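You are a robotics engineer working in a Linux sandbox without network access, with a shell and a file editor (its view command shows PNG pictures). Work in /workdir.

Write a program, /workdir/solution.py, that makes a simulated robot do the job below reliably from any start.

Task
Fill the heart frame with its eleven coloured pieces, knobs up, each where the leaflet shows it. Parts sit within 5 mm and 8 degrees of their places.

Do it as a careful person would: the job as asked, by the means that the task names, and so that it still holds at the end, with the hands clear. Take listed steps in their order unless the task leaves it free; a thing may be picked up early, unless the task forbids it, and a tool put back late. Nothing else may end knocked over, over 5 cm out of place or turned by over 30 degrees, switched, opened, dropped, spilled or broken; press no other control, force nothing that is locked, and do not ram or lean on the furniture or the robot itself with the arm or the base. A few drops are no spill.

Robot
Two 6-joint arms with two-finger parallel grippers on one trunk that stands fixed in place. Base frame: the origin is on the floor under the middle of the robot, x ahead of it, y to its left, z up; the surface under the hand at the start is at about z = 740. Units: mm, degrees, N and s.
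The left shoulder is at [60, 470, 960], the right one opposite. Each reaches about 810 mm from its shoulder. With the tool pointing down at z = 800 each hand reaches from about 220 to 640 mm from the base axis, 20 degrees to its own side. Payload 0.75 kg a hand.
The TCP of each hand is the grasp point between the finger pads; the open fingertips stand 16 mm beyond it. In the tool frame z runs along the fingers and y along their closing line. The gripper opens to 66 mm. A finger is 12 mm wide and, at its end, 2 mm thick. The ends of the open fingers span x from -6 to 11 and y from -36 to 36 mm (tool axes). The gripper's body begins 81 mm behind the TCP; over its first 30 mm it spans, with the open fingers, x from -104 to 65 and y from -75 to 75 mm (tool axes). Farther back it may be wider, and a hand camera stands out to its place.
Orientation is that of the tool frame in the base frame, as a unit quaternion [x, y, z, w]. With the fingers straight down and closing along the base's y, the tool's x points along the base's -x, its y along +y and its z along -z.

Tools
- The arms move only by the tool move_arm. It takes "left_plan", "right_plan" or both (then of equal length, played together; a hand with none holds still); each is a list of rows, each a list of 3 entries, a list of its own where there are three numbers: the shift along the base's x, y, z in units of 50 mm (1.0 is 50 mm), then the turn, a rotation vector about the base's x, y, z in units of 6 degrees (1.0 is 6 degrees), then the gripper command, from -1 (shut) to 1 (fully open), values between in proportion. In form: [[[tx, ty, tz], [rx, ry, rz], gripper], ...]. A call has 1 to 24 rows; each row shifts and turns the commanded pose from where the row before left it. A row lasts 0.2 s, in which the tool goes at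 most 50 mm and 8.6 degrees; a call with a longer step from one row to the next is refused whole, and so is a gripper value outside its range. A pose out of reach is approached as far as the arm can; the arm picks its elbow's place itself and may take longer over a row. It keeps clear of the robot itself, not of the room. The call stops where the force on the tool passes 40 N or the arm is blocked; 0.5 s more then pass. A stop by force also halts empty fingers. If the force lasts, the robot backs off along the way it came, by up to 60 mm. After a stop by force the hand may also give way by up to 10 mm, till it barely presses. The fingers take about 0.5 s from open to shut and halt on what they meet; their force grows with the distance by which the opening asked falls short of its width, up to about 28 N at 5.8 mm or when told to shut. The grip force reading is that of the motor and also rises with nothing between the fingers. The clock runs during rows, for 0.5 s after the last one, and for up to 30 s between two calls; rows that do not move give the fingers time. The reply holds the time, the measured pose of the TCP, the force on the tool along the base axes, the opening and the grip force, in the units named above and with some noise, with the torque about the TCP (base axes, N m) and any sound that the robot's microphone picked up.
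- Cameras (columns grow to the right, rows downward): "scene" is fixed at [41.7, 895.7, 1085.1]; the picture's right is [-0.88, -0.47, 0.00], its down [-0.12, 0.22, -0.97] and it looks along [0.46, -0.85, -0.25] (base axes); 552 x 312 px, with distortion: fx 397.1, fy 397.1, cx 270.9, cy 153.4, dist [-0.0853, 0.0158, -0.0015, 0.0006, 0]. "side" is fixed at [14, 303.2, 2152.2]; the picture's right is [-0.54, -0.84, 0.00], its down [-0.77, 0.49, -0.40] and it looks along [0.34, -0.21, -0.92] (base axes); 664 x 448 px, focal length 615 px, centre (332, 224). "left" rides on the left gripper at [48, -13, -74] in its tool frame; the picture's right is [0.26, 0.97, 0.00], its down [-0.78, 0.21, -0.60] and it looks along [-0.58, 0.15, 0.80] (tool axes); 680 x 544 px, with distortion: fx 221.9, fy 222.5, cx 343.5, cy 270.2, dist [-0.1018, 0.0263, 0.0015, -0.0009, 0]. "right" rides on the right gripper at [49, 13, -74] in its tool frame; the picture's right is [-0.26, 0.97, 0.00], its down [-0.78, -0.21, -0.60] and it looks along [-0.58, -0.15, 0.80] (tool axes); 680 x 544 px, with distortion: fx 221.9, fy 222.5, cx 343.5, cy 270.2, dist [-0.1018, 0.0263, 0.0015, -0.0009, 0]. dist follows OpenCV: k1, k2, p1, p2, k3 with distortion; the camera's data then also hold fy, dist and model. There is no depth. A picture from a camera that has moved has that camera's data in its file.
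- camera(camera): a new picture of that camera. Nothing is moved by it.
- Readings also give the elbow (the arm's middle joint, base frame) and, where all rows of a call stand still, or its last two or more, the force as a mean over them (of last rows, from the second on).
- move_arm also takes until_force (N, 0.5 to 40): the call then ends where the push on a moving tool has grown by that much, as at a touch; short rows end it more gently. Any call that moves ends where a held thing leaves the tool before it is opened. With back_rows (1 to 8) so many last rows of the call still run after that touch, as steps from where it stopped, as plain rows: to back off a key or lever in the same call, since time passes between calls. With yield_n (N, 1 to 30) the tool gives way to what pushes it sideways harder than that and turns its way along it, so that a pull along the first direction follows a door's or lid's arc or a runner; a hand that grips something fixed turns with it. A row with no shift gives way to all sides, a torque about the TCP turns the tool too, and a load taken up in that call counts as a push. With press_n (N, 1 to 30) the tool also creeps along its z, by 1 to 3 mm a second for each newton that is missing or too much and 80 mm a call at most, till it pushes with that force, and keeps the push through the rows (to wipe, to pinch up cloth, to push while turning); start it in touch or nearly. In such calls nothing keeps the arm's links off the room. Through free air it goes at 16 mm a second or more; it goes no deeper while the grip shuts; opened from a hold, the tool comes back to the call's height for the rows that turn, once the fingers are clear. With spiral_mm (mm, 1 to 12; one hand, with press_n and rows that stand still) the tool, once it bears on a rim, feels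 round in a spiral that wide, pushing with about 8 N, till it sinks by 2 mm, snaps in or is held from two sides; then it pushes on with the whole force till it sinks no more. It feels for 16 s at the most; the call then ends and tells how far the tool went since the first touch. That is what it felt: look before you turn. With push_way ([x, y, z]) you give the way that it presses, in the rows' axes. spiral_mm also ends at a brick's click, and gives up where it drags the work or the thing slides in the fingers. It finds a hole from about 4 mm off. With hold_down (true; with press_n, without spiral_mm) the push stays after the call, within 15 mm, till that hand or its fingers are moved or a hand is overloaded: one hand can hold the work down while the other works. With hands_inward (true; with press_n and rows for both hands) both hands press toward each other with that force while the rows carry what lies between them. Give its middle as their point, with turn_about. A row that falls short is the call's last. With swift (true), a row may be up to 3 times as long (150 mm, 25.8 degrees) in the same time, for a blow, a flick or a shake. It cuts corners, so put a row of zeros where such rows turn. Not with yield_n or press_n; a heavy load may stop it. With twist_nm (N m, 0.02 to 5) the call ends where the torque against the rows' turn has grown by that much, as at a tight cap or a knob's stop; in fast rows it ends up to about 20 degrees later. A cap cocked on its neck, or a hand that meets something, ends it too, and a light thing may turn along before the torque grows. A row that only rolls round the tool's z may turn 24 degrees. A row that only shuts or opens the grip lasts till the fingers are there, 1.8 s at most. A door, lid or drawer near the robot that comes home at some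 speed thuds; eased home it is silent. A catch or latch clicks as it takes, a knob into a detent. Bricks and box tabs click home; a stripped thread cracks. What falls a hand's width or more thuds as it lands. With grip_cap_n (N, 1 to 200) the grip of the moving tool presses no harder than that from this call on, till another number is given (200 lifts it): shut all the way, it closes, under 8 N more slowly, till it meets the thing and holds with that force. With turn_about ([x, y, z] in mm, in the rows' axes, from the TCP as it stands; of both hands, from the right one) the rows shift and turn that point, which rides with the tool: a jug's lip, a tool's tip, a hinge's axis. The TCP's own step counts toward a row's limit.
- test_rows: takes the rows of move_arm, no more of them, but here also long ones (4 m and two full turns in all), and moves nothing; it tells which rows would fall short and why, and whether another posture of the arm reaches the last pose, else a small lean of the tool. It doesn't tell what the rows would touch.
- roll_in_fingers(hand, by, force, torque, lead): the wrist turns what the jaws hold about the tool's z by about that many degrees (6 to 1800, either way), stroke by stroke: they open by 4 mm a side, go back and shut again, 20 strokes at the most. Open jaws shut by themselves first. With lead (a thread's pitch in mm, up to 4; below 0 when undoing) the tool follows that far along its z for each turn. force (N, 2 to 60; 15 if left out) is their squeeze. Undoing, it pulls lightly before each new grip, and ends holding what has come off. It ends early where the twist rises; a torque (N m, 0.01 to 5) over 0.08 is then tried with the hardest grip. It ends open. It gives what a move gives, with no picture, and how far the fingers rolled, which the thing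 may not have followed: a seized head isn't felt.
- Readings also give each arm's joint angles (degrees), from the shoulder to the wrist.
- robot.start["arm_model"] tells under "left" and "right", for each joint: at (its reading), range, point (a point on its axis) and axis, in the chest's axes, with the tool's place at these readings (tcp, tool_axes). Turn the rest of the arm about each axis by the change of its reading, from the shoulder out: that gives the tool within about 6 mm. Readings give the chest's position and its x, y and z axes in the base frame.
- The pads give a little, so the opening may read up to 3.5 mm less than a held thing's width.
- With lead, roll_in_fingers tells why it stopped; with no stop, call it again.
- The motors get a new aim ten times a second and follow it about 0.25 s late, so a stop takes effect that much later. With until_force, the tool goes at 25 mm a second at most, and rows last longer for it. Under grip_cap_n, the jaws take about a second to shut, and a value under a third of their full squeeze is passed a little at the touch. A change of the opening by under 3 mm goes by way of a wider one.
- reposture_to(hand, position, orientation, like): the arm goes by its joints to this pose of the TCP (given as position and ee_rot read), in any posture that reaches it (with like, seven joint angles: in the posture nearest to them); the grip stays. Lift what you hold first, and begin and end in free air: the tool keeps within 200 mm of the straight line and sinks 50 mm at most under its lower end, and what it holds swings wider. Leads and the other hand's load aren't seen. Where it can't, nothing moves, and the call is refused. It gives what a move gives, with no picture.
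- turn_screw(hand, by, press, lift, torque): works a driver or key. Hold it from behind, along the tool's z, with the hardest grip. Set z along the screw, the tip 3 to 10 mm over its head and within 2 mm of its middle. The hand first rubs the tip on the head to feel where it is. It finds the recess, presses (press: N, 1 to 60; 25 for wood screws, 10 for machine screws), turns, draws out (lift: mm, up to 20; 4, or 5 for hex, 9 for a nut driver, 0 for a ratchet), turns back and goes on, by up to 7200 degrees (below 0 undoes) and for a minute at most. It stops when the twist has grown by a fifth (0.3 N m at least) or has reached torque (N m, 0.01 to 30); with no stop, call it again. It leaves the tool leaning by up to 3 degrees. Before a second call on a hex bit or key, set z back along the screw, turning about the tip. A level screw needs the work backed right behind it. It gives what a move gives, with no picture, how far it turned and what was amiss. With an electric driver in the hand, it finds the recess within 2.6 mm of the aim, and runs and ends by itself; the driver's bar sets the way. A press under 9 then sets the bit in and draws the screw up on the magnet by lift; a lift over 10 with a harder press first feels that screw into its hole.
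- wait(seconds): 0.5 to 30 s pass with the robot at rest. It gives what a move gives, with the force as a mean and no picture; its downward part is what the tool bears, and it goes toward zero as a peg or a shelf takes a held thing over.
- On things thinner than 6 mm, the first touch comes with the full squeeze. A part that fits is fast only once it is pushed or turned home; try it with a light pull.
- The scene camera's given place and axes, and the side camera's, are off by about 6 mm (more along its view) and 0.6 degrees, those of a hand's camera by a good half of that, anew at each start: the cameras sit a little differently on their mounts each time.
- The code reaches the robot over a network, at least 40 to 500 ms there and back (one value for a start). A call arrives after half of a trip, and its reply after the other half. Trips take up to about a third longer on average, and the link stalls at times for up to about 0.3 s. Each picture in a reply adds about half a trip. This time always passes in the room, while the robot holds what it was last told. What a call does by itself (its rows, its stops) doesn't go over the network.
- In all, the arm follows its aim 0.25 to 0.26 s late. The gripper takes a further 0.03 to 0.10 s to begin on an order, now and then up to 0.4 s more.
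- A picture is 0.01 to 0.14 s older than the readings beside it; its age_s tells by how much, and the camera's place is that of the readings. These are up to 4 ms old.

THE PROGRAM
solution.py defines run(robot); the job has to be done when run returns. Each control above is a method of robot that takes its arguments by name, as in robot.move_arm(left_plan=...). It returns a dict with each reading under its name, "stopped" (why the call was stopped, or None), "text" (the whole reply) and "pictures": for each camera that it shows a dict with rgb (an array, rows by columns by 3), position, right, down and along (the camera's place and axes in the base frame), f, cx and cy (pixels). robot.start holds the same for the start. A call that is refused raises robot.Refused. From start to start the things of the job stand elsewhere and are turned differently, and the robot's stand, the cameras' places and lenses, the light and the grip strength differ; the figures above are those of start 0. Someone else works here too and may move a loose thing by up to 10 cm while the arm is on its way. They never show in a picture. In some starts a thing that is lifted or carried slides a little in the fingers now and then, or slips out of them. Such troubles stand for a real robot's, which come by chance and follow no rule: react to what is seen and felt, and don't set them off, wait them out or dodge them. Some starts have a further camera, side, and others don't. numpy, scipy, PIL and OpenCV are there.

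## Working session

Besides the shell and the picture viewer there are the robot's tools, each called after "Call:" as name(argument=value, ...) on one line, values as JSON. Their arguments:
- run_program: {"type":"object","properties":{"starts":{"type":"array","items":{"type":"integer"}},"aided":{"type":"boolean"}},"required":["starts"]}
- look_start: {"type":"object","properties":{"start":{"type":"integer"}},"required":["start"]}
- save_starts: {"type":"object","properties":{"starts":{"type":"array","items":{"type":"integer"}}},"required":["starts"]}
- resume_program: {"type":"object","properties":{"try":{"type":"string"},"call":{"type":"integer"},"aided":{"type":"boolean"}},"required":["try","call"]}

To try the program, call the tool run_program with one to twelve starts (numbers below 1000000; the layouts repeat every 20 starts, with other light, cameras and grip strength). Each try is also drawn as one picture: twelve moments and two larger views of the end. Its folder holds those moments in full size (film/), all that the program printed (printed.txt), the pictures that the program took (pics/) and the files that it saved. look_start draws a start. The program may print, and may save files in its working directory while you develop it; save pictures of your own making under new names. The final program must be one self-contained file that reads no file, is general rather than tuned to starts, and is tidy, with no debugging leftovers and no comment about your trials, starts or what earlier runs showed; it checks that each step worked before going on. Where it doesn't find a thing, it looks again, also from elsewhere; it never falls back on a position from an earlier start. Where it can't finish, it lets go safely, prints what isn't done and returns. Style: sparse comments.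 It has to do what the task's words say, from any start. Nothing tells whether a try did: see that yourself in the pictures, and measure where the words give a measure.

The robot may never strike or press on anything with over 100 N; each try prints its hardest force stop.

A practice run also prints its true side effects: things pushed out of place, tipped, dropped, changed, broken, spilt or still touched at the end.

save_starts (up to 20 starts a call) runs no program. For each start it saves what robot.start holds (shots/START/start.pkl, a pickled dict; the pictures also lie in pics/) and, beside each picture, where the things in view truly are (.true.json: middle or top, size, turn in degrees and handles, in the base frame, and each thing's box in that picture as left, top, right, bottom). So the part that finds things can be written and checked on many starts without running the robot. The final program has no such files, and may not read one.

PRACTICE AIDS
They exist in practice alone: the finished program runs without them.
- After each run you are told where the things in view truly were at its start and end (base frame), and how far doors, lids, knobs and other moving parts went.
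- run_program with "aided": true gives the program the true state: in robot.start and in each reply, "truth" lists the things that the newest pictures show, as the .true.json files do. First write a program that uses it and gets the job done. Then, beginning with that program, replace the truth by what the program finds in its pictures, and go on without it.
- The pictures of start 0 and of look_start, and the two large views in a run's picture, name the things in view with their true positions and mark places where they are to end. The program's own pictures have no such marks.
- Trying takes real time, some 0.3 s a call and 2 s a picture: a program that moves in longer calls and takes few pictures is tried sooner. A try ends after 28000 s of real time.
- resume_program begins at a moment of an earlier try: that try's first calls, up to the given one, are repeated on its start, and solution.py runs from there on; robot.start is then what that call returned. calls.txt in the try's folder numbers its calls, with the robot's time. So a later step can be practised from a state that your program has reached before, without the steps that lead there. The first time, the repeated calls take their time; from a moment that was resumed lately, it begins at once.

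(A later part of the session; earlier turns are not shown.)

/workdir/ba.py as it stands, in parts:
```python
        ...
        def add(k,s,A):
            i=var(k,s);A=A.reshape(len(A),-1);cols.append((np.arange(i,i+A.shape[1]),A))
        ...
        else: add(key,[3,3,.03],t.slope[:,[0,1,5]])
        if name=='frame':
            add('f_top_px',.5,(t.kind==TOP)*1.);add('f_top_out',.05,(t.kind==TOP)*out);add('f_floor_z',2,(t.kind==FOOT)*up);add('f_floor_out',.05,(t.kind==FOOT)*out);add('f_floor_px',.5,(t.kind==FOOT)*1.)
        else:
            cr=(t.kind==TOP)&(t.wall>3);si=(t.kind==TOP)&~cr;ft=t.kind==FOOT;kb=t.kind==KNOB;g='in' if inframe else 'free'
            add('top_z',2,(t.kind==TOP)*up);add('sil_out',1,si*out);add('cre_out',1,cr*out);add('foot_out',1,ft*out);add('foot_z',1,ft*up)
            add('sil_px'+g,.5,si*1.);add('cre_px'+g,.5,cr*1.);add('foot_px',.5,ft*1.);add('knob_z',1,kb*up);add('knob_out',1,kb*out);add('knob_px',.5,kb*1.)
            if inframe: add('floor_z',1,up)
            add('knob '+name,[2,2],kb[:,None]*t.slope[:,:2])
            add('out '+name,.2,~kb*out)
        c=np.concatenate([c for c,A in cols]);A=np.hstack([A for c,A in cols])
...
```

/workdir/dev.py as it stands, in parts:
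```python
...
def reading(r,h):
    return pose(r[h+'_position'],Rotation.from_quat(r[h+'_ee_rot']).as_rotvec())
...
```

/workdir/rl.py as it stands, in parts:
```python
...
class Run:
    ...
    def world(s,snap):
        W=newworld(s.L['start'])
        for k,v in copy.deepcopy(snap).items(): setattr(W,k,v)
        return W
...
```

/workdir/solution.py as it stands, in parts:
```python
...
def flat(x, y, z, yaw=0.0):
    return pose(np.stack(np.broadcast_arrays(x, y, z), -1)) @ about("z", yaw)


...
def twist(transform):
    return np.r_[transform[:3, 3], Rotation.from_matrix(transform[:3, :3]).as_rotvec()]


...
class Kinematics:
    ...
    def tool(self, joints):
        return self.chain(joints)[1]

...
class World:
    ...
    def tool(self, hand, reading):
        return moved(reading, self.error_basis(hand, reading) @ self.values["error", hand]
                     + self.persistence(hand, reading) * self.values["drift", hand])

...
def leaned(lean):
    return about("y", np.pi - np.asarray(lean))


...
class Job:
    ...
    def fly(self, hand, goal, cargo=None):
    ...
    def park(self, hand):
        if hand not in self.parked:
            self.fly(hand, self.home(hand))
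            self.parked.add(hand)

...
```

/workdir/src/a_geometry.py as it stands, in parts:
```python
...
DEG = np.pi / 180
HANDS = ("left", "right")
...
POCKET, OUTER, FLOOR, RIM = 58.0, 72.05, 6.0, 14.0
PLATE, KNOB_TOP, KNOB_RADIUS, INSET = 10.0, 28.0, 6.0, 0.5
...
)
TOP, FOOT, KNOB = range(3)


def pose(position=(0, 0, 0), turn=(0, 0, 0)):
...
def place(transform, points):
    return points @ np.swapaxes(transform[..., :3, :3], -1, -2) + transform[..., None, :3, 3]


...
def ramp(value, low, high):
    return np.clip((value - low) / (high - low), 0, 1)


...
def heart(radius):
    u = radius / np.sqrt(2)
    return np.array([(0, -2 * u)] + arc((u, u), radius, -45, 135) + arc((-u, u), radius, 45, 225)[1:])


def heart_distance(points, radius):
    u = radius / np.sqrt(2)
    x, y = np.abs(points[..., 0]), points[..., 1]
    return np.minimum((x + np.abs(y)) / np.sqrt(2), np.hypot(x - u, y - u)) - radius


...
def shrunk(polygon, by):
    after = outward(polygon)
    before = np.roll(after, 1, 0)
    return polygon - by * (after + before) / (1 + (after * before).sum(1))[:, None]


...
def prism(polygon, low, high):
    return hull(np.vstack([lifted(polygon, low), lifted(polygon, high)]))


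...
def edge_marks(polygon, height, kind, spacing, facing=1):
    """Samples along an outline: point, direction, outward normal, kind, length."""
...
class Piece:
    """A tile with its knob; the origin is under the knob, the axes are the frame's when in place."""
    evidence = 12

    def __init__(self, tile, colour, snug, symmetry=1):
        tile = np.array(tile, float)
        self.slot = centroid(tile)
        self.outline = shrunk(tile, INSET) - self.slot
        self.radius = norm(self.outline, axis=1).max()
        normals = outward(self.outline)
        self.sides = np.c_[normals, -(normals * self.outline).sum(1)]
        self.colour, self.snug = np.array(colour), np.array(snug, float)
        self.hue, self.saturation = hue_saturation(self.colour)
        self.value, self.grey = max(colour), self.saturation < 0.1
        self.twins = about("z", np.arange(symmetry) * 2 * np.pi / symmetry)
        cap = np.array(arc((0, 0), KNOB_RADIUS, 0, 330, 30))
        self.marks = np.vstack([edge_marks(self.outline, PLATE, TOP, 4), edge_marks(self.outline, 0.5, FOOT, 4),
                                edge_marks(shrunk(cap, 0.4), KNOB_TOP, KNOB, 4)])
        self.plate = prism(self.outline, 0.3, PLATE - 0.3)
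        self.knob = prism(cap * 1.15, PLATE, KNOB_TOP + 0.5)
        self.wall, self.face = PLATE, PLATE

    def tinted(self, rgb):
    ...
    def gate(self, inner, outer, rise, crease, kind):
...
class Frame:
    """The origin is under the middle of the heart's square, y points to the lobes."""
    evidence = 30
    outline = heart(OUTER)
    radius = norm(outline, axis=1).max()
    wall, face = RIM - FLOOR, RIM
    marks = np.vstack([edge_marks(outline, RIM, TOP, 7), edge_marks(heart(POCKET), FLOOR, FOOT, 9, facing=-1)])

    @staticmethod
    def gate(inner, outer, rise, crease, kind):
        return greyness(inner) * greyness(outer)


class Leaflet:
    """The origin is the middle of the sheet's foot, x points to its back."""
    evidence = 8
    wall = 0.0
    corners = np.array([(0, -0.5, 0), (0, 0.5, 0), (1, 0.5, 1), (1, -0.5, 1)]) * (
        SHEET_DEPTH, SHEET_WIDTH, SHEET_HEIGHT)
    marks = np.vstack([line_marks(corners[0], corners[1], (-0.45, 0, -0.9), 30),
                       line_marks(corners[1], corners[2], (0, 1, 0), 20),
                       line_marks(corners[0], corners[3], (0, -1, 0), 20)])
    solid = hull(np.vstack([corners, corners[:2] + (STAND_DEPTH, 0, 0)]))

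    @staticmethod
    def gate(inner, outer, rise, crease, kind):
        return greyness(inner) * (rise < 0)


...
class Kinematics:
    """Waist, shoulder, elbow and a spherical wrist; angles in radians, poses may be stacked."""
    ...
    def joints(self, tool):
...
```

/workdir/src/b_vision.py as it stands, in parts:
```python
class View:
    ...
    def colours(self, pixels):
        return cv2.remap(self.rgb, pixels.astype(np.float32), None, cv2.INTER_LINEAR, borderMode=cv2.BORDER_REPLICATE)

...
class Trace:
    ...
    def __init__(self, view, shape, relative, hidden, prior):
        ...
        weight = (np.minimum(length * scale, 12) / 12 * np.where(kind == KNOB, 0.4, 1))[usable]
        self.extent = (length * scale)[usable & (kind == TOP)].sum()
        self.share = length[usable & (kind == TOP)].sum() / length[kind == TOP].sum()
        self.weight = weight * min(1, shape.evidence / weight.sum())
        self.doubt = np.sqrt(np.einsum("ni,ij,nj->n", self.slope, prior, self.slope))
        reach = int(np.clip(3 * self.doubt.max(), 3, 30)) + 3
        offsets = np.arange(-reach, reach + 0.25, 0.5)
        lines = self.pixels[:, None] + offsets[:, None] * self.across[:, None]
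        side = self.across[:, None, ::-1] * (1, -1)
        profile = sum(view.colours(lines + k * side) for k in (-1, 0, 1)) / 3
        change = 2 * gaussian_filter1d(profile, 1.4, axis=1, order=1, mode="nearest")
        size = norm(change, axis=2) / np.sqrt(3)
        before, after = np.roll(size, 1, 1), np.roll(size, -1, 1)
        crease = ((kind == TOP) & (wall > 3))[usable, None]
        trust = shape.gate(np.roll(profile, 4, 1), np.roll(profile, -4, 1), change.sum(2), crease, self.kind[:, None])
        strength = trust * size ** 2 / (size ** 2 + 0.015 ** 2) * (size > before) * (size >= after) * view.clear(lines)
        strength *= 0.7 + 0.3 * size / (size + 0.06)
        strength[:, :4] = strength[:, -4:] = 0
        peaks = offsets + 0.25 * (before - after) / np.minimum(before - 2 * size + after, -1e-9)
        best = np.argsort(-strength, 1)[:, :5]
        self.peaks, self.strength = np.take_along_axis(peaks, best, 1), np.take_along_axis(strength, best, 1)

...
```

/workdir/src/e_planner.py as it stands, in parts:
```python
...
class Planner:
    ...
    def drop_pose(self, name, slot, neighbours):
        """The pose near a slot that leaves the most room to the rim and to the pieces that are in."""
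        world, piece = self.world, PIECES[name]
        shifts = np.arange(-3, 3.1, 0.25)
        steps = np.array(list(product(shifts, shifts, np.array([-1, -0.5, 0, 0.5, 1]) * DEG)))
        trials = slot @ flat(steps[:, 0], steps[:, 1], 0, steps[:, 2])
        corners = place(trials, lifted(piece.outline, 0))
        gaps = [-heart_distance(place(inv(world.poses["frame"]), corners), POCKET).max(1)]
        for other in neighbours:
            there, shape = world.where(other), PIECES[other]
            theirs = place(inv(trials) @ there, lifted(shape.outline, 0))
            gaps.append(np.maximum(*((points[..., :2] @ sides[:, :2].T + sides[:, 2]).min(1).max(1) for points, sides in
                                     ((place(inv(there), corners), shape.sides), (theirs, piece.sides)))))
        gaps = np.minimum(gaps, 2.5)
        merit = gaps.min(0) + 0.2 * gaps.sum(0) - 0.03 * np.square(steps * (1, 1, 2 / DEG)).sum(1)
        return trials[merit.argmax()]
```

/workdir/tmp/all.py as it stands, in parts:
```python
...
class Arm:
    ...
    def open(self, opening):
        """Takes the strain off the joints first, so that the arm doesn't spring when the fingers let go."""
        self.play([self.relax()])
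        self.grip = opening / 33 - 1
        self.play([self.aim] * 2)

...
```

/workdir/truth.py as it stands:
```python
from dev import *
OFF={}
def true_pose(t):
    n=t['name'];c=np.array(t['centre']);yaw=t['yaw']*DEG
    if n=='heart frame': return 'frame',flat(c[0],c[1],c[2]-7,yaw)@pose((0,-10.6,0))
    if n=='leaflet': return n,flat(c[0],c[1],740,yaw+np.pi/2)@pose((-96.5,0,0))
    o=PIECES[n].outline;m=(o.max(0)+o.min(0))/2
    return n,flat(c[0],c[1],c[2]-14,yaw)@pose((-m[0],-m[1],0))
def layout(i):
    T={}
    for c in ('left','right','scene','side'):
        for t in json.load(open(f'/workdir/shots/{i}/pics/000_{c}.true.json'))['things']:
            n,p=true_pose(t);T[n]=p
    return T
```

```bash
cd /workdir && python3 - <<'EOF'
p='src/b_vision.py';t=open(p).read()
t=t.replace('''        trust = shape.gate(np.roll(profile, 4, 1), np.roll(profile, -4, 1), change.sum(2), crease, self.kind[:, None])
''','''        inner, outer = np.roll(profile, 4, 1), np.roll(profile, -4, 1)
        trust = shape.gate(inner, outer, change.sum(2), crease, self.kind[:, None])
''').replace('''        best = np.argsort(-strength, 1)[:, :5]
''','''        # Blur and glare push an edge toward its dark side.
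        contrast = (np.abs(change) * (inner - outer) / (inner + outer + 0.01)).sum(2) / (np.abs(change).sum(2) + 1e-9)
        glare = np.subtract(*(ramp((side / view.ceiling).min(2), 0.9, 1) for side in (inner, outer)))
        peaks -= BLEED * contrast + GLARE * glare
        best = np.argsort(-strength, 1)[:, :5]
        self.extra = [np.take_along_axis(a, best, 1) for a in (contrast, glare)]
''').replace('''        side = self.across[:, None, ::-1] * (1, -1)
        profile = sum(view.colours(lines + k * side) for k in (-1, 0, 1)) / 3''','''        aside = self.across[:, None, ::-1] * (1, -1)
        profile = sum(view.colours(lines + k * aside) for k in (-1, 0, 1)) / 3''')
open(p,'w').write(t)
p='src/a_geometry.py';t=open(p).read()
t=t.replace("TOP, FOOT, KNOB = range(3)\n","TOP, FOOT, KNOB = range(3)\nBLEED, GLARE = 0.0, 0.0\n")
open(p,'w').write(t)
p='ba.py';t=open(p).read()
t=t.replace("        if name=='frame':\n            add('f_top","        bb=(t.strength*np.exp(-.5*(t.peaks/1.2)**2)).argmax(1);add('bleed',1,t.extra[0][np.arange(t.count),bb]);add('glare',1,t.extra[1][np.arange(t.count),bb])\n        if name=='frame':\n            add('f_top").replace("add('knob '+name,[2,2],kb[:,None]*t.slope[:,:2])","").replace("add('out '+name,.2,~kb*out)","")
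open(p,'w').write(t)
EOF
python3 ba.py 006; grep "align" runs/006_start0/printed.txt | awk '$4>0' | cut -c1-120 | head -30
```

```text
551 rms 0.2440240251771702 q 0.8148793869382185
bleed: [-0.2]±0.05; glare: [0.03]±0.03; top_z: [-0.22]±0.16; sil_out: [0.02]±0.04; cre_out: [-0.4]±0.05; foot_out: [-0.39]±0.08; foot_z: [0.68]±0.19; sil_pxfree: [0.16]±0.08; cre_pxfree: [0.06]±0.10; foot_px: [0.17]±0.15; knob_z: [-0.39]±0.16; knob_out: [-0.5]±0.05; knob_px: [0.42]±0.09; f_top_px: [0.64]±0.08; f_top_out: [0.05]±0.04; f_floor_z: [-0.07]±0.07; f_floor_out: [-0.08]±0.04; f_floor_px: [-0.64]±0.10; sil_pxin: [0.36]±0.06; cre_pxin: [-0.15]±0.09; floor_z: [-0.39]±0.16; [24 65s]   align 2 [ 1.1 -2.5 -0.2 -0.2 -0.3 -0.2] -> [-0.1  0.9  0.  -0.1 -0.2 -0. ]
[27 69s]   align 2 [ 1.6  0.   0.8  0.1 -0.3 -0.5] -> [ 0.1 -0.2 -1.  -0.3 -0.4  0. ]
[39 86s]   align 3 [-1.9 -0.9 -3.6 -0.7  0.8  0.1] -> [-0.3 -0.3 -1.   0.  -0.  -0.1]
[42 89s]   align 2 [-0.1 -0.6 -1.6 -0.3  0.5 -0.1] -> [ 0.1 -0.1 -0.5 -0.   0.1 -0.1]
[61 118s]   align 4 [-1.3 -2.7 -0.2 -0.2 -0.   0. ] -> [-1.4  0.7 -2.3  0.1  0.2  0.1]
[76 137s]   align 5 [ 0.5 -1.5 -1.6  0.3 -0.3 -0.2] -> [-0.7 -0.1 -0.1  0.1  0.  -0.1]
[82 143s]   align 5 [-0.   0.5 -0.1 -0.  -0.4 -0.1] -> [-0.6  0.3  0.2 -0.1 -0.2 -0. ]
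[111 183s]   align 5 [ 0.8  1.3 -1.5  0.6  0.1 -0.5] -> [-0.5  0.5 -0.7 -0.3 -0.1  0.1]
[117 189s]   align 5 [-0.3  0.9 -0.8  0.   0.1 -0. ] -> [ 0.8  0.1  1.1 -0.  -0.2  0.1]
[135 218s]   align 2 [-0.   1.3  0.5  0.1 -0.   0. ] -> [ 0.2  0.4  1.5  0.1  0.1 -0.1]
[148 234s]   align 4 [-0.4 -0.4 -3.2  0.3 -0.3 -0.1] -> [ 0.3  0.1  0.5 -0.1 -0.2 -0.1]
[164 259s]   align 1 [-0.9 -0.4 -2.2 -0.   0.3  0.1] -> [ 0.6 -0.6  0.5 -0.1 -0.3 -0. ]
[175 275s]   align 2 [-0.4  0.2 -3.3  0.2  0.3  0. ] -> [ 0.  -0.2  0.5 -0.2 -0.1 -0. ]
[213 336s]   align 1 [ 0.1 -1.2 -3.7 -0.2  0.1 -0.6] -> [-0.2 -0.5 -2.4 -0.3  0.1 -0.2]
[215 338s]   align 1 [ 1.3 -0.  -0.8 -0.2 -0.2  0.1] -> [ 0.2  0.  -0.1  0.1  0.2  0. ]
[235 365s]   align 1 [ 1.1 -1.  -4.  -0.2 -0.  -0.3] -> [-1.4 -1.1 -2.1 -0.2 -0.1  0.2]
[260 398s]   align 3 [-0.2 -0.6 -3.3 -0.2 -0.   0.1] -> [-0.9  1.  -0.8  0.2  0.2  0.3]
[314 468s]   align 5 [-0.7  3.7 -1.2 11.2 -0.9 -2.7] -> [ 0.8 -0.5 -0.2 -0.3  0.4 -0.2]
[320 475s]   align 5 [ 1.5 -1.   1.1 -4.1 -0.1  1.1] -> [-0.2 -0.2 -0.4 -0.   0.1 -0.2]
[324 479s]   align 3 [ 0.5  0.2 -1.3  0.9 -0.1 -0.3] -> [ 0.  -0.1 -0.4  0.5 -0.1 -0.1]
[371 552s]   align 2 [-0.2  0.  -2.9  0.4 -0.1 -0.3] -> [ 0.2 -0.2 -0.1  0.  -0.1  0.1]
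[400 591s]   align 5 [-1.2  0.3 -0.5 -0.  -0.2 -0. ] -> [ 1.  -0.4  1.7 -0.4 -0.1 -0. ]
[431 631s]   align 5 [ 0.1  1.5 -3.5  0.3  0.1  0.2] -> [ 0.6 -0.7  2.4 -0.1 -0.1 -0. ]
[434 634s]   align 2 [ 0.6 -0.8  2.4  0.1  0.   0.1] -> [-0.1  0.2 -1.3  0.  -0.2 -0.1]
[448 654s]   align 1 [ 2.5 -1.   1.7 -0.6 -0.5  0.2] -> [-0.5  0.3  0.7 -0.   0.2 -0.1]
[463 674s]   align 5 [-2.6  2.  -7.4  0.1  0.5  0.2] -> [ 0.4 -0.4  2.2 -0.  -0.1  0.1]
[469 681s]   align 5 [ 1.  -0.8  2.1 -0.3 -0.1  0.2] -> [-0.5 -0.5  0.3 -0.1  0.1  0.1]
[475 687s]   align 5 [ 0.2 -0.6  0.4 -0.3 -0.   0.2] -> [-0.7  0.8 -1.3  0.   0.  -0. ]
[493 715s]   align 3 [ 1.5  0.8 -0.6 -0.1 -0.2 -0. ] -> [-0.7  0.3 -0.6 -0.2  0.4 -0.3]
[508 737s]   align 5 [-1.4  0.2 -2.2  0.4  0.1 -0. ] -> [-0.5 -0.8 -1.6 -0.2 -0.1 -0. ]
```

```bash
cd /workdir && python3 - <<'EOF'
p='ba.py';t=open(p).read()
t=t.replace("add('f_top_out',.05,","add('f_top_out',1,").replace("add('f_floor_out',.05,(t.kind==FOOT)*out)","add('f_floor_out',1,(t.kind==FOOT)*out);add('f_top_scale',1,(t.kind==TOP)*(t.slope[:,:2]*M[:,:2]).sum(1)/72);add('f_floor_scale',1,(t.kind==FOOT)*(t.slope[:,:2]*M[:,:2]).sum(1)/58);add('f_top_z',1,(t.kind==TOP)*up);add('f_crease',1,((t.kind==TOP)&(t.wall>3))*out);add('knob f_floor_xy',[1,1],(t.kind==FOOT)[:,None]*t.slope[:,:2])")
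t=t.replace("add('top_z',2,","add('top_z',.05,").replace("add('knob_z',1,","add('knob_z',.05,").replace("add('floor_z',1,","add('floor_z',.05,").replace("add('bleed',1,","add('bleed',.01,")
open(p,'w').write(t)
EOF
python3 ba.py 006
```

```text
551 rms 0.2418016312817797 q 0.8155951353330236
bleed: [-0.01]±0.01; glare: [-0.02]±0.03; top_z: [0.06]±0.04; sil_out: [0.06]±0.04; cre_out: [-0.47]±0.05; foot_out: [-0.46]±0.08; foot_z: [0.9]±0.11; sil_pxfree: [0.11]±0.07; cre_pxfree: [0.08]±0.10; foot_px: [0.26]±0.15; knob_z: [-0.08]±0.04; knob_out: [-0.58]±0.05; knob_px: [0.51]±0.09; f_top_px: [0.22]±0.11; f_top_out: [0.44]±0.09; f_floor_z: [0.45]±0.12; f_floor_out: [-0.48]±0.13; f_top_scale: [-0.21]±0.09; f_floor_scale: [-0.11]±0.09; f_top_z: [0.59]±0.09; f_crease: [0.01]±0.06; knob f_floor_xy: [0.04 0.12]±0.04; f_floor_px: [-0.06]±0.14; sil_pxin: [0.24]±0.07; cre_pxin: [-0.14]±0.09; floor_z: [-0.04]±0.05; 
```

```bash
cd /workdir && python3 - <<'EOF'
p='src/b_vision.py';t=open(p).read()
a=t.index("        # Blur and glare");b=t.index("        best = np.argsort(-strength")
t=t[:a]+"        peaks -= crease * shape.bevel * (slope * ((0, 0, 1) - normal)).sum(1)[usable, None]\n"+t[b:]
t=t.replace("        self.extra = [np.take_along_axis(a, best, 1) for a in (contrast, glare)]\n","")
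t=t.replace('''        inner, outer = np.roll(profile, 4, 1), np.roll(profile, -4, 1)
        trust = shape.gate(inner, outer, change''','''        trust = shape.gate(np.roll(profile, 4, 1), np.roll(profile, -4, 1), change''')
open(p,'w').write(t)
p='src/a_geometry.py';t=open(p).read()
t=t.replace("BLEED, GLARE = 0.0, 0.0\n","")
t=t.replace('''np.vstack([edge_marks(self.outline, PLATE, TOP, 4), edge_marks(self.outline, 0.5, FOOT, 4),
                                edge_marks(shrunk(cap, 0.4), KNOB_TOP, KNOB, 4)])''','''np.vstack([edge_marks(self.outline, PLATE - self.bevel, TOP, 4),
                                edge_marks(shrunk(self.outline, 0.3), 0.8, FOOT, 4),
                                edge_marks(shrunk(cap, 0.6), KNOB_TOP - self.bevel, KNOB, 4)])''')
t=t.replace("    evidence = 12\n","    evidence, wall, bevel, face = 12, PLATE, 0.5, PLATE\n").replace("        self.wall, self.face = PLATE, PLATE\n","")
t=t.replace("self.plate = prism(self.outline, 0.3, PLATE - 0.3)","self.plate = prism(self.outline, 0.3, PLATE - 0.7)")
t=t.replace("    evidence = 30\n    outline","    evidence, wall, bevel, face = 30, RIM - FLOOR, 0.0, RIM\n    outline").replace("    wall, face = RIM - FLOOR, RIM\n","")
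t=t.replace("    evidence = 8\n    wall = 0.0\n","    evidence, wall, bevel = 8, 0.0, 0.0\n").replace("    evidence = 30\n    wall = 0.0\n","    evidence, wall, bevel = 30, 0.0, 0.0\n")
t=t.replace("np.vstack([edge_marks(outline, RIM, TOP, 7), edge_marks(heart(POCKET), FLOOR, FOOT, 9, facing=-1)])","np.vstack([edge_marks(shrunk(outline, -0.4), RIM, TOP, 7),\n                       edge_marks(shrunk(heart(POCKET), -INSET), FLOOR, FOOT, 9, facing=-1)])")
open(p,'w').write(t)
p='src/e_planner.py';t=open(p).read()
t=t.replace("gaps = [-heart_distance(place(inv(world.poses[\"frame\"]), corners), POCKET).max(1)]","gaps = [INSET - heart_distance(place(inv(world.poses[\"frame\"]), corners), POCKET).max(1)]")
open(p,'w').write(t)
p='ba.py';t=open(p).read()
import re
t=re.sub(r"        bb=.*\n","",t)
t=t.replace("add('top_z',.05,","add('top_z',.5,").replace("add('knob_z',.05,","add('knob_z',.5,").replace("add('f_top_z',1,","add('f_top_z',.02,")
t=re.sub(r"(add\('\w+_px'?(\+g)?),\.5,",r"\1,.01,",t)
open(p,'w').write(t)
EOF
python3 ba.py 006; cat > mo.py <<'EOF'
from rl import *
R=Run(sys.argv[1]);s=R.L['start'];K={h:Kinematics(s,h) for h in HANDS};aim={h:reading(s,h) for h in HANDS};q0={h:K[h].joints(aim[h]) for h in HANDS};a0=dict(q0)
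for n,(k,kw,r) in enumerate(R.L['calls'],1):
    if k!='move_arm': continue
    h=list(kw)[0][:-5];A=aim[h].copy()
    for t,w,g in kw[h+'_plan']:
        A[:3,3]+=np.array(t)*50;A[:3,:3]=pose(turn=np.array(w)*6*DEG)[:3,:3]@A[:3,:3]
    aim[h]=A;q=K[h].joints(reading(r,h));a=K[h].joints(A);qj=np.array(r[h+'_joint angles'])[[0,1,3,4,5,6]]
    if int(sys.argv[2])<=n<=int(sys.argv[3]): print(n,len(kw[h+'_plan']),'da',(a-a0[h])/DEG,'dq',(q-q0[h])/DEG,'lag',(a-q)/DEG)
    q0[h]=q;a0[h]=a
EOF
python3 mo.py 006 105 119
```

```text
542 rms 0.24909303533576477 q 0.8114399739911348
top_z: [-0.29]±0.08; sil_out: [0.22]±0.02; cre_out: [0.2]±0.03; foot_out: [0.06]±0.05; foot_z: [-0.02]±0.11; sil_pxfree: [-0.01]±0.01; cre_pxfree: [0.]±0.01; foot_px: [0.]±0.01; knob_z: [-0.47]±0.08; knob_out: [-0.18]±0.02; knob_px: [0.]±0.01; f_top_px: [0.]±0.01; f_top_out: [0.06]±0.06; f_floor_z: [-0.15]±0.07; f_floor_out: [0.03]±0.11; f_top_scale: [-0.07]±0.08; f_floor_scale: [-0.03]±0.09; f_top_z: [0.]±0.02; f_crease: [-0.06]±0.06; knob f_floor_xy: [0.01 0.13]±0.04; f_floor_px: [0.]±0.01; sil_pxin: [0.01]±0.01; cre_pxin: [0.]±0.01; floor_z: [0.03]±0.05; 105 5 da [ 0.44  3.86 -2.82 -0.32 -0.87 -0.83] dq [ 0.16  3.73 -2.66 -0.59 -0.73 -0.33] lag [-0.2   0.64 -1.55  1.08  0.08 -0.95]
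107 2 da [ 0.04  0.59 -0.88  0.24  0.91  1.07] dq [ 0.01  0.93 -1.5   0.29  0.99  0.43] lag [-0.17  0.3  -0.93  1.03  0.   -0.31]
108 2 da [ 0.   -0.57 -0.45 -0.14  0.5   0.03] dq [ 0.02  0.12 -0.45 -0.11  0.28  0.05] lag [-0.18 -0.39 -0.92  1.    0.22 -0.33]
109 2 da [0.02 0.12 0.31 0.12 0.25 0.04] dq [ 0.11  0.09 -0.26 -0.03  0.93 -0.04] lag [-0.27 -0.36 -0.36  1.15 -0.46 -0.25]
110 2 da [-0.26  0.09 -0.13 -0.02 -0.21  0.03] dq [-0.09 -0.1   0.24  0.18 -0.69  0.12] lag [-0.45 -0.17 -0.73  0.95  0.03 -0.34]
111 2 da [ 0.11 -0.1   0.19 -0.13  0.04 -0.55] dq [ 0.    0.08 -0.15 -0.06  0.17  0.02] lag [-0.34 -0.36 -0.38  0.88 -0.1  -0.91]
113 2 da [ 0.16 -0.11  0.25 -0.08 -0.17  0.66] dq [ 0.01 -0.04  0.65 -0.01 -0.36  0.01] lag [-0.19 -0.42 -0.78  0.8   0.09 -0.27]
114 2 da [ 0.02 -0.88  0.18 -0.06 -0.34  0.04] dq [-0.03  0.03 -0.13 -0.11  0.3  -0.15] lag [-0.14 -1.33 -0.48  0.84 -0.56 -0.08]
115 2 da [ 0.01 -0.1   0.03 -0.01 -0.07  0.04] dq [ 0.08 -0.03  0.28 -0.3  -0.51  0.69] lag [-0.21 -1.4  -0.72  1.13 -0.12 -0.72]
116 2 da [-0.12 -0.07 -0.47  0.21  0.19 -0.68] dq [-0.05 -0.11 -0.05  0.37  0.06 -0.87] lag [-0.28 -1.36 -1.14  0.97  0.01 -0.53]
117 2 da [ 0.12 -0.08  0.   -0.16  0.01  0.66] dq [ 0.03 -0.03 -0.04 -0.3   0.06  0.64] lag [-0.2  -1.41 -1.1   1.11 -0.04 -0.51]
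118 4 da [-0.11  2.53  0.6   0.18 -1.28 -0.55] dq [ 0.05  0.24  0.62 -0.14 -1.58 -0.15] lag [-0.37  0.88 -1.12  1.43  0.26 -0.91]
119 3 da [-0.12  0.14 -0.43  0.   -0.   -0.  ] dq [-0.04  0.61 -0.44  0.45  0.05 -0.34] lag [-0.44  0.42 -1.1   0.99  0.2  -0.58]
```

```bash
cd /workdir && cat > mo2.py <<'EOF'
from rl import *
R=Run(sys.argv[1]);s=R.L['start'];K={h:Kinematics(s,h) for h in HANDS};C=R.L['calls']
D=[]
for n,(_,h,rd,w,sn) in R.sees.items():
    k,kw,r=C[n-2]
    if k=='move_arm' and h+'_plan' in kw: D.append(np.r_[rd[:3,3]-r[h+'_position'],(K[h].joints(rd)-K[h].joints(reading(r,h)))/DEG])
D=np.array(D);print('pic-move',D.std(0),np.abs(D).max(0))
# idle arm
for h in HANDS:
    P=np.array([np.r_[np.array(b[2][h+'_position'])-a[2][h+'_position'],np.array(b[2][h+'_joint angles'])-a[2][h+'_joint angles']] for a,b in zip(C,C[1:]) if a[0]==b[0]=='move_arm' and h+'_plan' not in b[1] and h+'_plan' not in a[1]])
    print('idle',h,P.std(0))
for n in range(107,118):
    k,kw,r=C[n-1]
    if k=='move_arm':
        h=list(kw)[0][:-5];print(n,r[h+'_joint angles'],r[h+'_position'],[np.r_[np.array(t)*50,np.array(w)*6] for t,w,g in kw[h+'_plan']])
EOF
python3 mo2.py 006
```

```text
pic-move [0.28 0.29 0.39 0.05 0.1  0.21 0.16 0.22 0.16] [0.91 0.79 1.84 0.16 0.28 0.7  0.44 0.68 0.44]
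idle left [0.06 0.05 0.06 0.01 0.02 0.   0.02 0.   0.02 0.01]
idle right [0.07 0.04 0.05 0.01 0.02 0.   0.02 0.02 0.02 0.01]
107 [56.1, 59.0, 0.0, 45.1, 0.0, 70.2, 0.5] [393.3, -26.8, 790.9] [array([-0.28, -0.05,  1.25, -0.02, -0.09, -0.57]), array([ 0.92,  1.33, -2.94,  0.75,  0.14, -0.49])]
108 [56.1, 59.1, 0.0, 44.9, 0.1, 70.3, 0.5] [393.6, -27.6, 792.0] [array([ 0.68, -2.67,  7.72, -0.67, -0.32,  0.06]), array([ 0.03,  0.78,  0.48,  0.16,  0.15, -0.05])]
109 [56.0, 59.1, 0.0, 44.9, 0.2, 71.0, 0.4] [393.2, -25.1, 792.1] [array([-0.6 ,  0.62, -2.  ,  0.22,  0.06,  0.01]), array([-0.35,  1.92, -1.06,  0.42,  0.21, -0.05])]
110 [56.1, 59.0, 0.0, 44.9, 0.0, 70.5, 0.3] [393.8, -26.6, 792.1] [array([-1.39, -1.45,  0.85, -0.04,  0.07, -0.04]), array([-0.35, -1.  , -1.  , -0.18, -0.2 , -0.25])]
111 [56.1, 59.0, 0.0, 44.9, 0.1, 70.6, 0.3] [393.6, -26.6, 792.0] [array([ 1.03,  0.28,  1.12, -0.15, -0.  ,  0.56]), array([-0.86,  0.73, -1.12,  0.14,  0.23,  0.13])]
113 [56.1, 59.0, 0.0, 45.5, 0.1, 70.2, 0.3] [392.7, -25.1, 789.0] [array([ 1.23, -0.12,  0.89, -0.19, -0.18, -0.43]), array([-0.23,  1.15, -1.09,  0.18,  0.18, -0.04])]
114 [56.1, 59.0, 0.0, 45.5, 0.2, 70.4, 0.4] [391.9, -25.0, 789.3] [array([ 0.84, -1.68,  4.76, -0.49, -0.42,  0.04]), array([ 0.73, -0.62,  3.67, -0.41, -0.11, -0.05])]
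115 [56.0, 59.0, 0.0, 45.8, 0.5, 70.0, -0.3] [392.1, -25.5, 788.3] [array([-1.26,  0.49, -2.55,  0.4 ,  0.26,  0.17]), array([ 1.54, -0.72,  3.42, -0.51, -0.33, -0.19])]
116 [56.0, 58.9, 0.0, 45.6, 0.2, 70.1, 0.6] [392.9, -25.4, 789.7] [array([-0.85, -1.16, -1.63,  0.  ,  0.09,  0.11]), array([ 1.33, -0.52,  4.89, -0.23, -0.38,  0.41])]
117 [56.0, 58.9, 0.0, 45.6, 0.5, 70.1, -0.1] [392.4, -25.8, 790.2] [array([-0.04,  0.83, -2.7 ,  0.2 ,  0.15, -0.1 ]), array([ 0.7 , -0.58,  3.49, -0.29, -0.13, -0.4 ])]
```

```bash
cd /workdir && cat src/[a-y]_*.py > solution.py && cat >> solution.py <<'EOF'
def run(robot):
    np.set_printoptions(precision=1, suppress=True, linewidth=200)
    job=Job(robot);h='left';a=job.arms[h];job.park('right');K=a.kinematics
    job.fly(h,flat(400,20,830,-0.9)@leaned(10*DEG))
    J=[0,1,3,4,5,6]
    def rd(r): return np.array(r[h+'_joint angles'])[J]
    q0=rd(robot.wait(seconds=3))
    def series(tag,r):
        L=[rd(r)-q0]+[rd(robot.wait(seconds=.5))-q0 for _ in range(4)]
        print(tag,*L)
    def step(dq):
        aim=K.tool(K.joints(a.aim)+np.array(dq)*DEG)
        row=[((aim[:3,3]-a.aim[:3,3])/50).tolist(),(twist(aim@inv(a.aim))[3:]/(6*DEG)).tolist(),1];a.aim=aim
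        return robot.move_arm(left_plan=[row])
    for d in (0,0,0): series('zero',step(np.zeros(6)))
    for d in (.2,.2,.2,.2,0,0,-.2,-.2,-.2,-.2,-.2,0,.6,-.6,1.5,-1.5): series(f'w{d}',step([d/2,0,0,0,d,d]))
    for d in (1,1,1,-1,-1,-1,-1): series(f's{d}',step([0,d,d/3,0,0,0]))
EOF
```

```text
(no output)
```

Call:
run_program(starts=[0], aided=true)

```text
start 0: the program ran to its end; ended at 159 s after 133 calls; force stops 0; side effects: none; picture: runs/007_start0/film.png
truly, at the start (base frame, mm): heart frame middle [413.0, 13.0, 747.0], turned -94.0 degrees; red square middle [665.0, -305.0, 754.0], turned 166.0 degrees; yellow triangle middle [328.0, 198.0, 754.0], turned -15.0 degrees; blue rhomboid middle [522.0, 451.0, 754.0], turned 150.0 degrees; white triangle middle [458.0, -205.0, 754.0], turned 127.0 degrees; green triangle middle [569.0, 203.0, 754.0], turned -107.0 degrees; purple triangle middle [551.0, -240.0, 754.0], turned -110.0 degrees; orange quadrant middle [602.0, 329.0, 754.0], turned 0.0 degrees; teal wedge middle [324.0, 341.0, 754.0], turned -73.0 degrees; pink wedge middle [609.0, -456.0, 754.0], turned 93.0 degrees; black quadrant middle [440.0, 210.0, 754.0], turned -94.0 degrees; brown quadrant middle [353.0, -268.0, 754.0], turned -111.0 degrees
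truly, at the end (base frame, mm): heart frame middle [413.0, 13.0, 747.0], turned -94.0 degrees; red square middle [665.0, -305.0, 754.0], turned 166.0 degrees; yellow triangle middle [328.0, 198.0, 754.0], turned -15.0 degrees; blue rhomboid middle [522.0, 451.0, 754.0], turned 150.0 degrees; white triangle middle [458.0, -205.0, 754.0], turned 127.0 degrees; green triangle middle [569.0, 203.0, 754.0], turned -107.0 degrees; purple triangle middle [551.0, -240.0, 754.0], turned -110.0 degrees; orange quadrant middle [602.0, 329.0, 754.0], turned 0.0 degrees; teal wedge middle [324.0, 341.0, 754.0], turned -73.0 degrees; pink wedge middle [609.0, -456.0, 754.0], turned 93.0 degrees; black quadrant middle [440.0, 210.0, 754.0], turned -94.0 degrees; brown quadrant middle [353.0, -268.0, 754.0], turned -111.0 degrees; leaflet middle [755.0, -9.0, 873.0], turned -87.0 degrees
[-0.5  0.5 -0.7  0.1  0.8 -0.9]
w-0.2 [-0.5  0.5 -0.8  0.1  0.8 -0.9] [-0.5  0.5 -0.8  0.1  0.8 -0.9] [-0.5  0.5 -0.8  0.1  0.8 -0.9] [-0.5  0.5 -0.8  0.1  0.8 -0.9] [-0.5  0.5 -0.9  0.1  0.8 -0.9]
w-0.2 [-0.5  0.5 -0.9  0.1  0.8 -0.7] [-0.4  0.6 -0.9  0.1  0.8 -0.7] [-0.4  0.6 -0.9  0.1  0.8 -0.7] [-0.4  0.6 -1.   0.1  0.8 -0.7] [-0.4  0.6 -1.   0.2  0.8 -0.7]
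w-0.2 [-0.4  0.6 -0.8  0.4  0.1 -0.7] [-0.4  0.6 -0.8  0.4  0.1 -0.7] [-0.4  0.6 -0.8  0.4  0.1 -0.7] [-0.4  0.6 -0.8  0.4  0.1 -0.7] [-0.4  0.6 -0.8  0.4  0.1 -0.7]
w0 [-0.4  0.6 -0.8  0.4  0.1 -0.7] [-0.4  0.6 -0.8  0.4  0.1 -0.7] [-0.4  0.6 -0.8  0.4  0.  -0.7] [-0.4  0.6 -0.8  0.4  0.  -0.7] [-0.4  0.6 -0.8  0.4  0.  -0.7]
w0.6 [-0.4  0.6 -0.8  0.1  0.2 -0.7] [-0.4  0.6 -0.7  0.2  0.3 -0.7] [-0.4  0.6 -0.7  0.2  0.4 -0.7] [-0.4  0.6 -0.7  0.2  0.4 -0.7] [-0.4  0.6 -0.7  0.2  0.4 -0.7]
w-0.6 [-0.4  0.6 -0.9  0.3  0.5 -0.7] [-0.4  0.6 -0.9  0.3  0.5 -0.7] [-0.4  0.6 -0.9  0.3  0.5 -0.7] [-0.4  0.6 -1.   0.3  0.5 -0.7] [-0.4  0.6 -1.   0.3  0.5 -0.7]
w1.5 [-0.6  0.6 -0.9  0.   1.5 -1.2] [-0.6  0.6 -0.9  0.   1.5 -1.2] [-0.6  0.6 -0.9  0.   1.6 -1.2] [-0.6  0.6 -0.9  0.   1.6 -1.2] [-0.6  0.6 -0.9  0.   1.6 -1.2]
w-1.5 [-0.3  0.6 -0.9  0.2  0.5 -0.6] [-0.3  0.6 -0.9  0.2  0.4 -0.6] [-0.3  0.6 -0.9  0.2  0.4 -0.6] [-0.3  0.6 -0.9  0.2  0.4 -0.6] [-0.3  0.6 -0.9  0.2  0.4 -0.6]
s1 [-0.3  0.9 -0.6  0.2  0.  -0.6] [-0.3  1.  -0.6  0.2 -0.1 -0.6] [-0.3  1.  -0.6  0.2 -0.1 -0.6] [-0.3  1.  -0.5  0.3 -0.1 -0.6] [-0.3  1.  -0.5  0.3 -0.1 -0.6]
s1 [-0.3  1.9 -0.3  0.2 -0.1 -0.6] [-0.3  2.  -0.2  0.2 -0.1 -0.6] [-0.2  2.  -0.2  0.2 -0.1 -0.6] [-0.2  2.  -0.1  0.2 -0.1 -0.6] [-0.2  2.  -0.1  0.2 -0.1 -0.6]
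s1 [-0.2  3.1 -0.1  0.2 -0.1 -0.1] [-0.2  3.1  0.   0.2 -0.1 -0.1] [-0.2  3.1  0.   0.2 -0.1 -0.1] [-0.2  3.2  0.   0.2 -0.1 -0.1] [-0.2  3.2  0.   0.2 -0.1 -0.1]
s-1 [-0.2  3.2  0.   0.   0.   0. ] [-0.2  3.2  0.   0.  -0.1  0. ] [-0.2  3.1  0.1  0.  -0.1  0. ] [-0.2  3.1  0.1  0.  -0.1  0. ] [-0.2  3.1  0.1  0.  -0.1  0. ]
s-1 [-0.2  2.8 -0.2  0.   0.3  0. ] [-0.2  2.8 -0.5  0.   0.4  0. ] [-0.2  2.8 -0.5  0.   0.4  0. ] [-0.2  2.7 -0.5  0.   0.4  0. ] [-0.2  2.7 -0.6  0.   0.4  0. ]
s-1 [-0.2  2.  -0.6  0.   0.3  0. ] [-0.2  1.9 -0.7  0.   0.3  0. ] [-0.2  1.9 -0.7  0.   0.2  0. ] [-0.2  1.9 -0.7  0.   0.2  0. ] [-0.2  1.8 -0.7  0.   0.2  0. ]
s-1 [-0.2  0.8 -0.7  0.   0.2  0. ] [-0.2  0.7 -0.9  0.   0.2  0. ] [-0.2  0.7 -0.9  0.   0.2  0. ] [-0.2  0.7 -0.9  0.   0.2  0. ] [-0.2  0.6 -1.   0.   0.2  0. ]
```

```bash
cd /workdir && cat runs/007_start0/printed.txt | tr -s ' '
```

```text
zero [0. 0. 0. 0. 0. 0.] [0. 0. 0. 0. 0. 0.] [0. 0. 0. 0. 0. 0.] [ 0. 0. -0.1 0. -0.1 0. ] [ 0. 0. -0.1 0. -0.1 0. ]
zero [ 0. 0. -0.1 0. -0.1 0. ] [ 0. 0.1 -0.1 0. -0.1 0. ] [ 0. 0.1 -0.1 0. -0.1 0. ] [ 0. 0.1 -0.1 0.1 -0.1 0. ] [ 0. 0.1 -0.1 0.1 -0.1 0. ]
zero [ 0. 0.1 -0.1 0.1 -0.1 0. ] [ 0. 0.1 -0.1 0.1 -0.1 0. ] [ 0. 0.1 -0.1 0.1 -0.1 0. ] [ 0. 0.1 -0.1 0.1 -0.1 0. ] [ 0. 0.1 -0.1 0.1 -0.1 0. ]
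w0.2 [-0.2 0.1 -0.1 0.1 -0.1 -0.2] [-0.2 0.2 -0.2 0.2 0.2 -0.3] [-0.2 0.2 -0.2 0.2 0.2 -0.3] [-0.2 0.2 -0.3 0.2 0.2 -0.3] [-0.2 0.2 -0.3 0.2 0.2 -0.3]
w0.2 [-0.2 0.2 -0.3 0.2 0.2 -0.3] [-0.2 0.2 -0.3 0.2 0.2 -0.3] [-0.2 0.2 -0.3 0.2 0.2 -0.3] [-0.2 0.2 -0.3 0.2 0.2 -0.3] [-0.2 0.2 -0.3 0.2 0.2 -0.3]
w0.2 [-0.4 0.2 -0.3 0.4 0.4 -1.2] [-0.4 0.3 -0.3 0.4 0.5 -1.2] [-0.4 0.3 -0.4 0.4 0.5 -1.2] [-0.4 0.3 -0.4 0.4 0.5 -1.2] [-0.4 0.3 -0.4 0.4 0.5 -1.2]
w0.2 [-0.4 0.3 -0.4 0.1 0.6 -1.2] [-0.4 0.3 -0.4 0.1 0.6 -1.2] [-0.4 0.3 -0.5 0.1 0.6 -1.2] [-0.4 0.3 -0.5 0.1 0.6 -1.2] [-0.4 0.3 -0.5 0.1 0.6 -1.2]
w0 [-0.4 0.3 -0.5 0.1 0.6 -1.2] [-0.5 0.4 -0.5 0.1 0.7 -1.2] [-0.5 0.4 -0.5 0.1 0.7 -1.2] [-0.5 0.4 -0.5 0.1 0.7 -1.2] [-0.5 0.4 -0.5 0.1 0.7 -1.2]
w0 [-0.5 0.4 -0.6 0.1 0.7 -1.2] [-0.5 0.4 -0.6 0.1 0.7 -1.2] [-0.5 0.4 -0.6 0.1 0.7 -1.2] [-0.5 0.4 -0.6 0.1 0.7 -1.2] [-0.5 0.4 -0.6 0.1 0.7 -1.2]
w-0.2 [-0.5 0.4 -0.6 0.1 0.8 -1.2] [-0.5 0.4 -0.6 0.1 0.8 -1.2] [-0.5 0.4 -0.6 0.1 0.8 -1.2] [-0.5 0.4 -0.7 0.1 0.8 -1.2] [-0.5 0.4 -0.7 0.1 0.8 -1.2]
w-0.2 [-0.5 0.5 -0.7 0.1 0.8 -0.9] [-0.5 0.5 -0.7 0.1 0.8 -0.9] [-0.5 0.5 -0.7 0.1 0.8 -0.9] [-0.5 0.5 -0.7 0.1 0.8 -0.9] [-0.5 0.5 -0.7 0.1 0.8 -0.9]
w-0.2 [-0.5 0.5 -0.8 0.1 0.8 -0.9] [-0.5 0.5 -0.8 0.1 0.8 -0.9] [-0.5 0.5 -0.8 0.1 0.8 -0.9] [-0.5 0.5 -0.8 0.1 0.8 -0.9] [-0.5 0.5 -0.9 0.1 0.8 -0.9]
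w-0.2 [-0.5 0.5 -0.9 0.1 0.8 -0.7] [-0.4 0.6 -0.9 0.1 0.8 -0.7] [-0.4 0.6 -0.9 0.1 0.8 -0.7] [-0.4 0.6 -1. 0.1 0.8 -0.7] [-0.4 0.6 -1. 0.2 0.8 -0.7]
w-0.2 [-0.4 0.6 -0.8 0.4 0.1 -0.7] [-0.4 0.6 -0.8 0.4 0.1 -0.7] [-0.4 0.6 -0.8 0.4 0.1 -0.7] [-0.4 0.6 -0.8 0.4 0.1 -0.7] [-0.4 0.6 -0.8 0.4 0.1 -0.7]
w0 [-0.4 0.6 -0.8 0.4 0.1 -0.7] [-0.4 0.6 -0.8 0.4 0.1 -0.7] [-0.4 0.6 -0.8 0.4 0. -0.7] [-0.4 0.6 -0.8 0.4 0. -0.7] [-0.4 0.6 -0.8 0.4 0. -0.7]
w0.6 [-0.4 0.6 -0.8 0.1 0.2 -0.7] [-0.4 0.6 -0.7 0.2 0.3 -0.7] [-0.4 0.6 -0.7 0.2 0.4 -0.7] [-0.4 0.6 -0.7 0.2 0.4 -0.7] [-0.4 0.6 -0.7 0.2 0.4 -0.7]
w-0.6 [-0.4 0.6 -0.9 0.3 0.5 -0.7] [-0.4 0.6 -0.9 0.3 0.5 -0.7] [-0.4 0.6 -0.9 0.3 0.5 -0.7] [-0.4 0.6 -1. 0.3 0.5 -0.7] [-0.4 0.6 -1. 0.3 0.5 -0.7]
w1.5 [-0.6 0.6 -0.9 0. 1.5 -1.2] [-0.6 0.6 -0.9 0. 1.5 -1.2] [-0.6 0.6 -0.9 0. 1.6 -1.2] [-0.6 0.6 -0.9 0. 1.6 -1.2] [-0.6 0.6 -0.9 0. 1.6 -1.2]
w-1.5 [-0.3 0.6 -0.9 0.2 0.5 -0.6] [-0.3 0.6 -0.9 0.2 0.4 -0.6] [-0.3 0.6 -0.9 0.2 0.4 -0.6] [-0.3 0.6 -0.9 0.2 0.4 -0.6] [-0.3 0.6 -0.9 0.2 0.4 -0.6]
s1 [-0.3 0.9 -0.6 0.2 0. -0.6] [-0.3 1. -0.6 0.2 -0.1 -0.6] [-0.3 1. -0.6 0.2 -0.1 -0.6] [-0.3 1. -0.5 0.3 -0.1 -0.6] [-0.3 1. -0.5 0.3 -0.1 -0.6]
s1 [-0.3 1.9 -0.3 0.2 -0.1 -0.6] [-0.3 2. -0.2 0.2 -0.1 -0.6] [-0.2 2. -0.2 0.2 -0.1 -0.6] [-0.2 2. -0.1 0.2 -0.1 -0.6] [-0.2 2. -0.1 0.2 -0.1 -0.6]
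s1 [-0.2 3.1 -0.1 0.2 -0.1 -0.1] [-0.2 3.1 0. 0.2 -0.1 -0.1] [-0.2 3.1 0. 0.2 -0.1 -0.1] [-0.2 3.2 0. 0.2 -0.1 -0.1] [-0.2 3.2 0. 0.2 -0.1 -0.1]
s-1 [-0.2 3.2 0. 0. 0. 0. ] [-0.2 3.2 0. 0. -0.1 0. ] [-0.2 3.1 0.1 0. -0.1 0. ] [-0.2 3.1 0.1 0. -0.1 0. ] [-0.2 3.1 0.1 0. -0.1 0. ]
s-1 [-0.2 2.8 -0.2 0. 0.3 0. ] [-0.2 2.8 -0.5 0. 0.4 0. ] [-0.2 2.8 -0.5 0. 0.4 0. ] [-0.2 2.7 -0.5 0. 0.4 0. ] [-0.2 2.7 -0.6 0. 0.4 0. ]
s-1 [-0.2 2. -0.6 0. 0.3 0. ] [-0.2 1.9 -0.7 0. 0.3 0. ] [-0.2 1.9 -0.7 0. 0.2 0. ] [-0.2 1.9 -0.7 0. 0.2 0. ] [-0.2 1.8 -0.7 0. 0.2 0. ]
s-1 [-0.2 0.8 -0.7 0. 0.2 0. ] [-0.2 0.7 -0.9 0. 0.2 0. ] [-0.2 0.7 -0.9 0. 0.2 0. ] [-0.2 0.7 -0.9 0. 0.2 0. ] [-0.2 0.6 -1. 0. 0.2 0. ]
```

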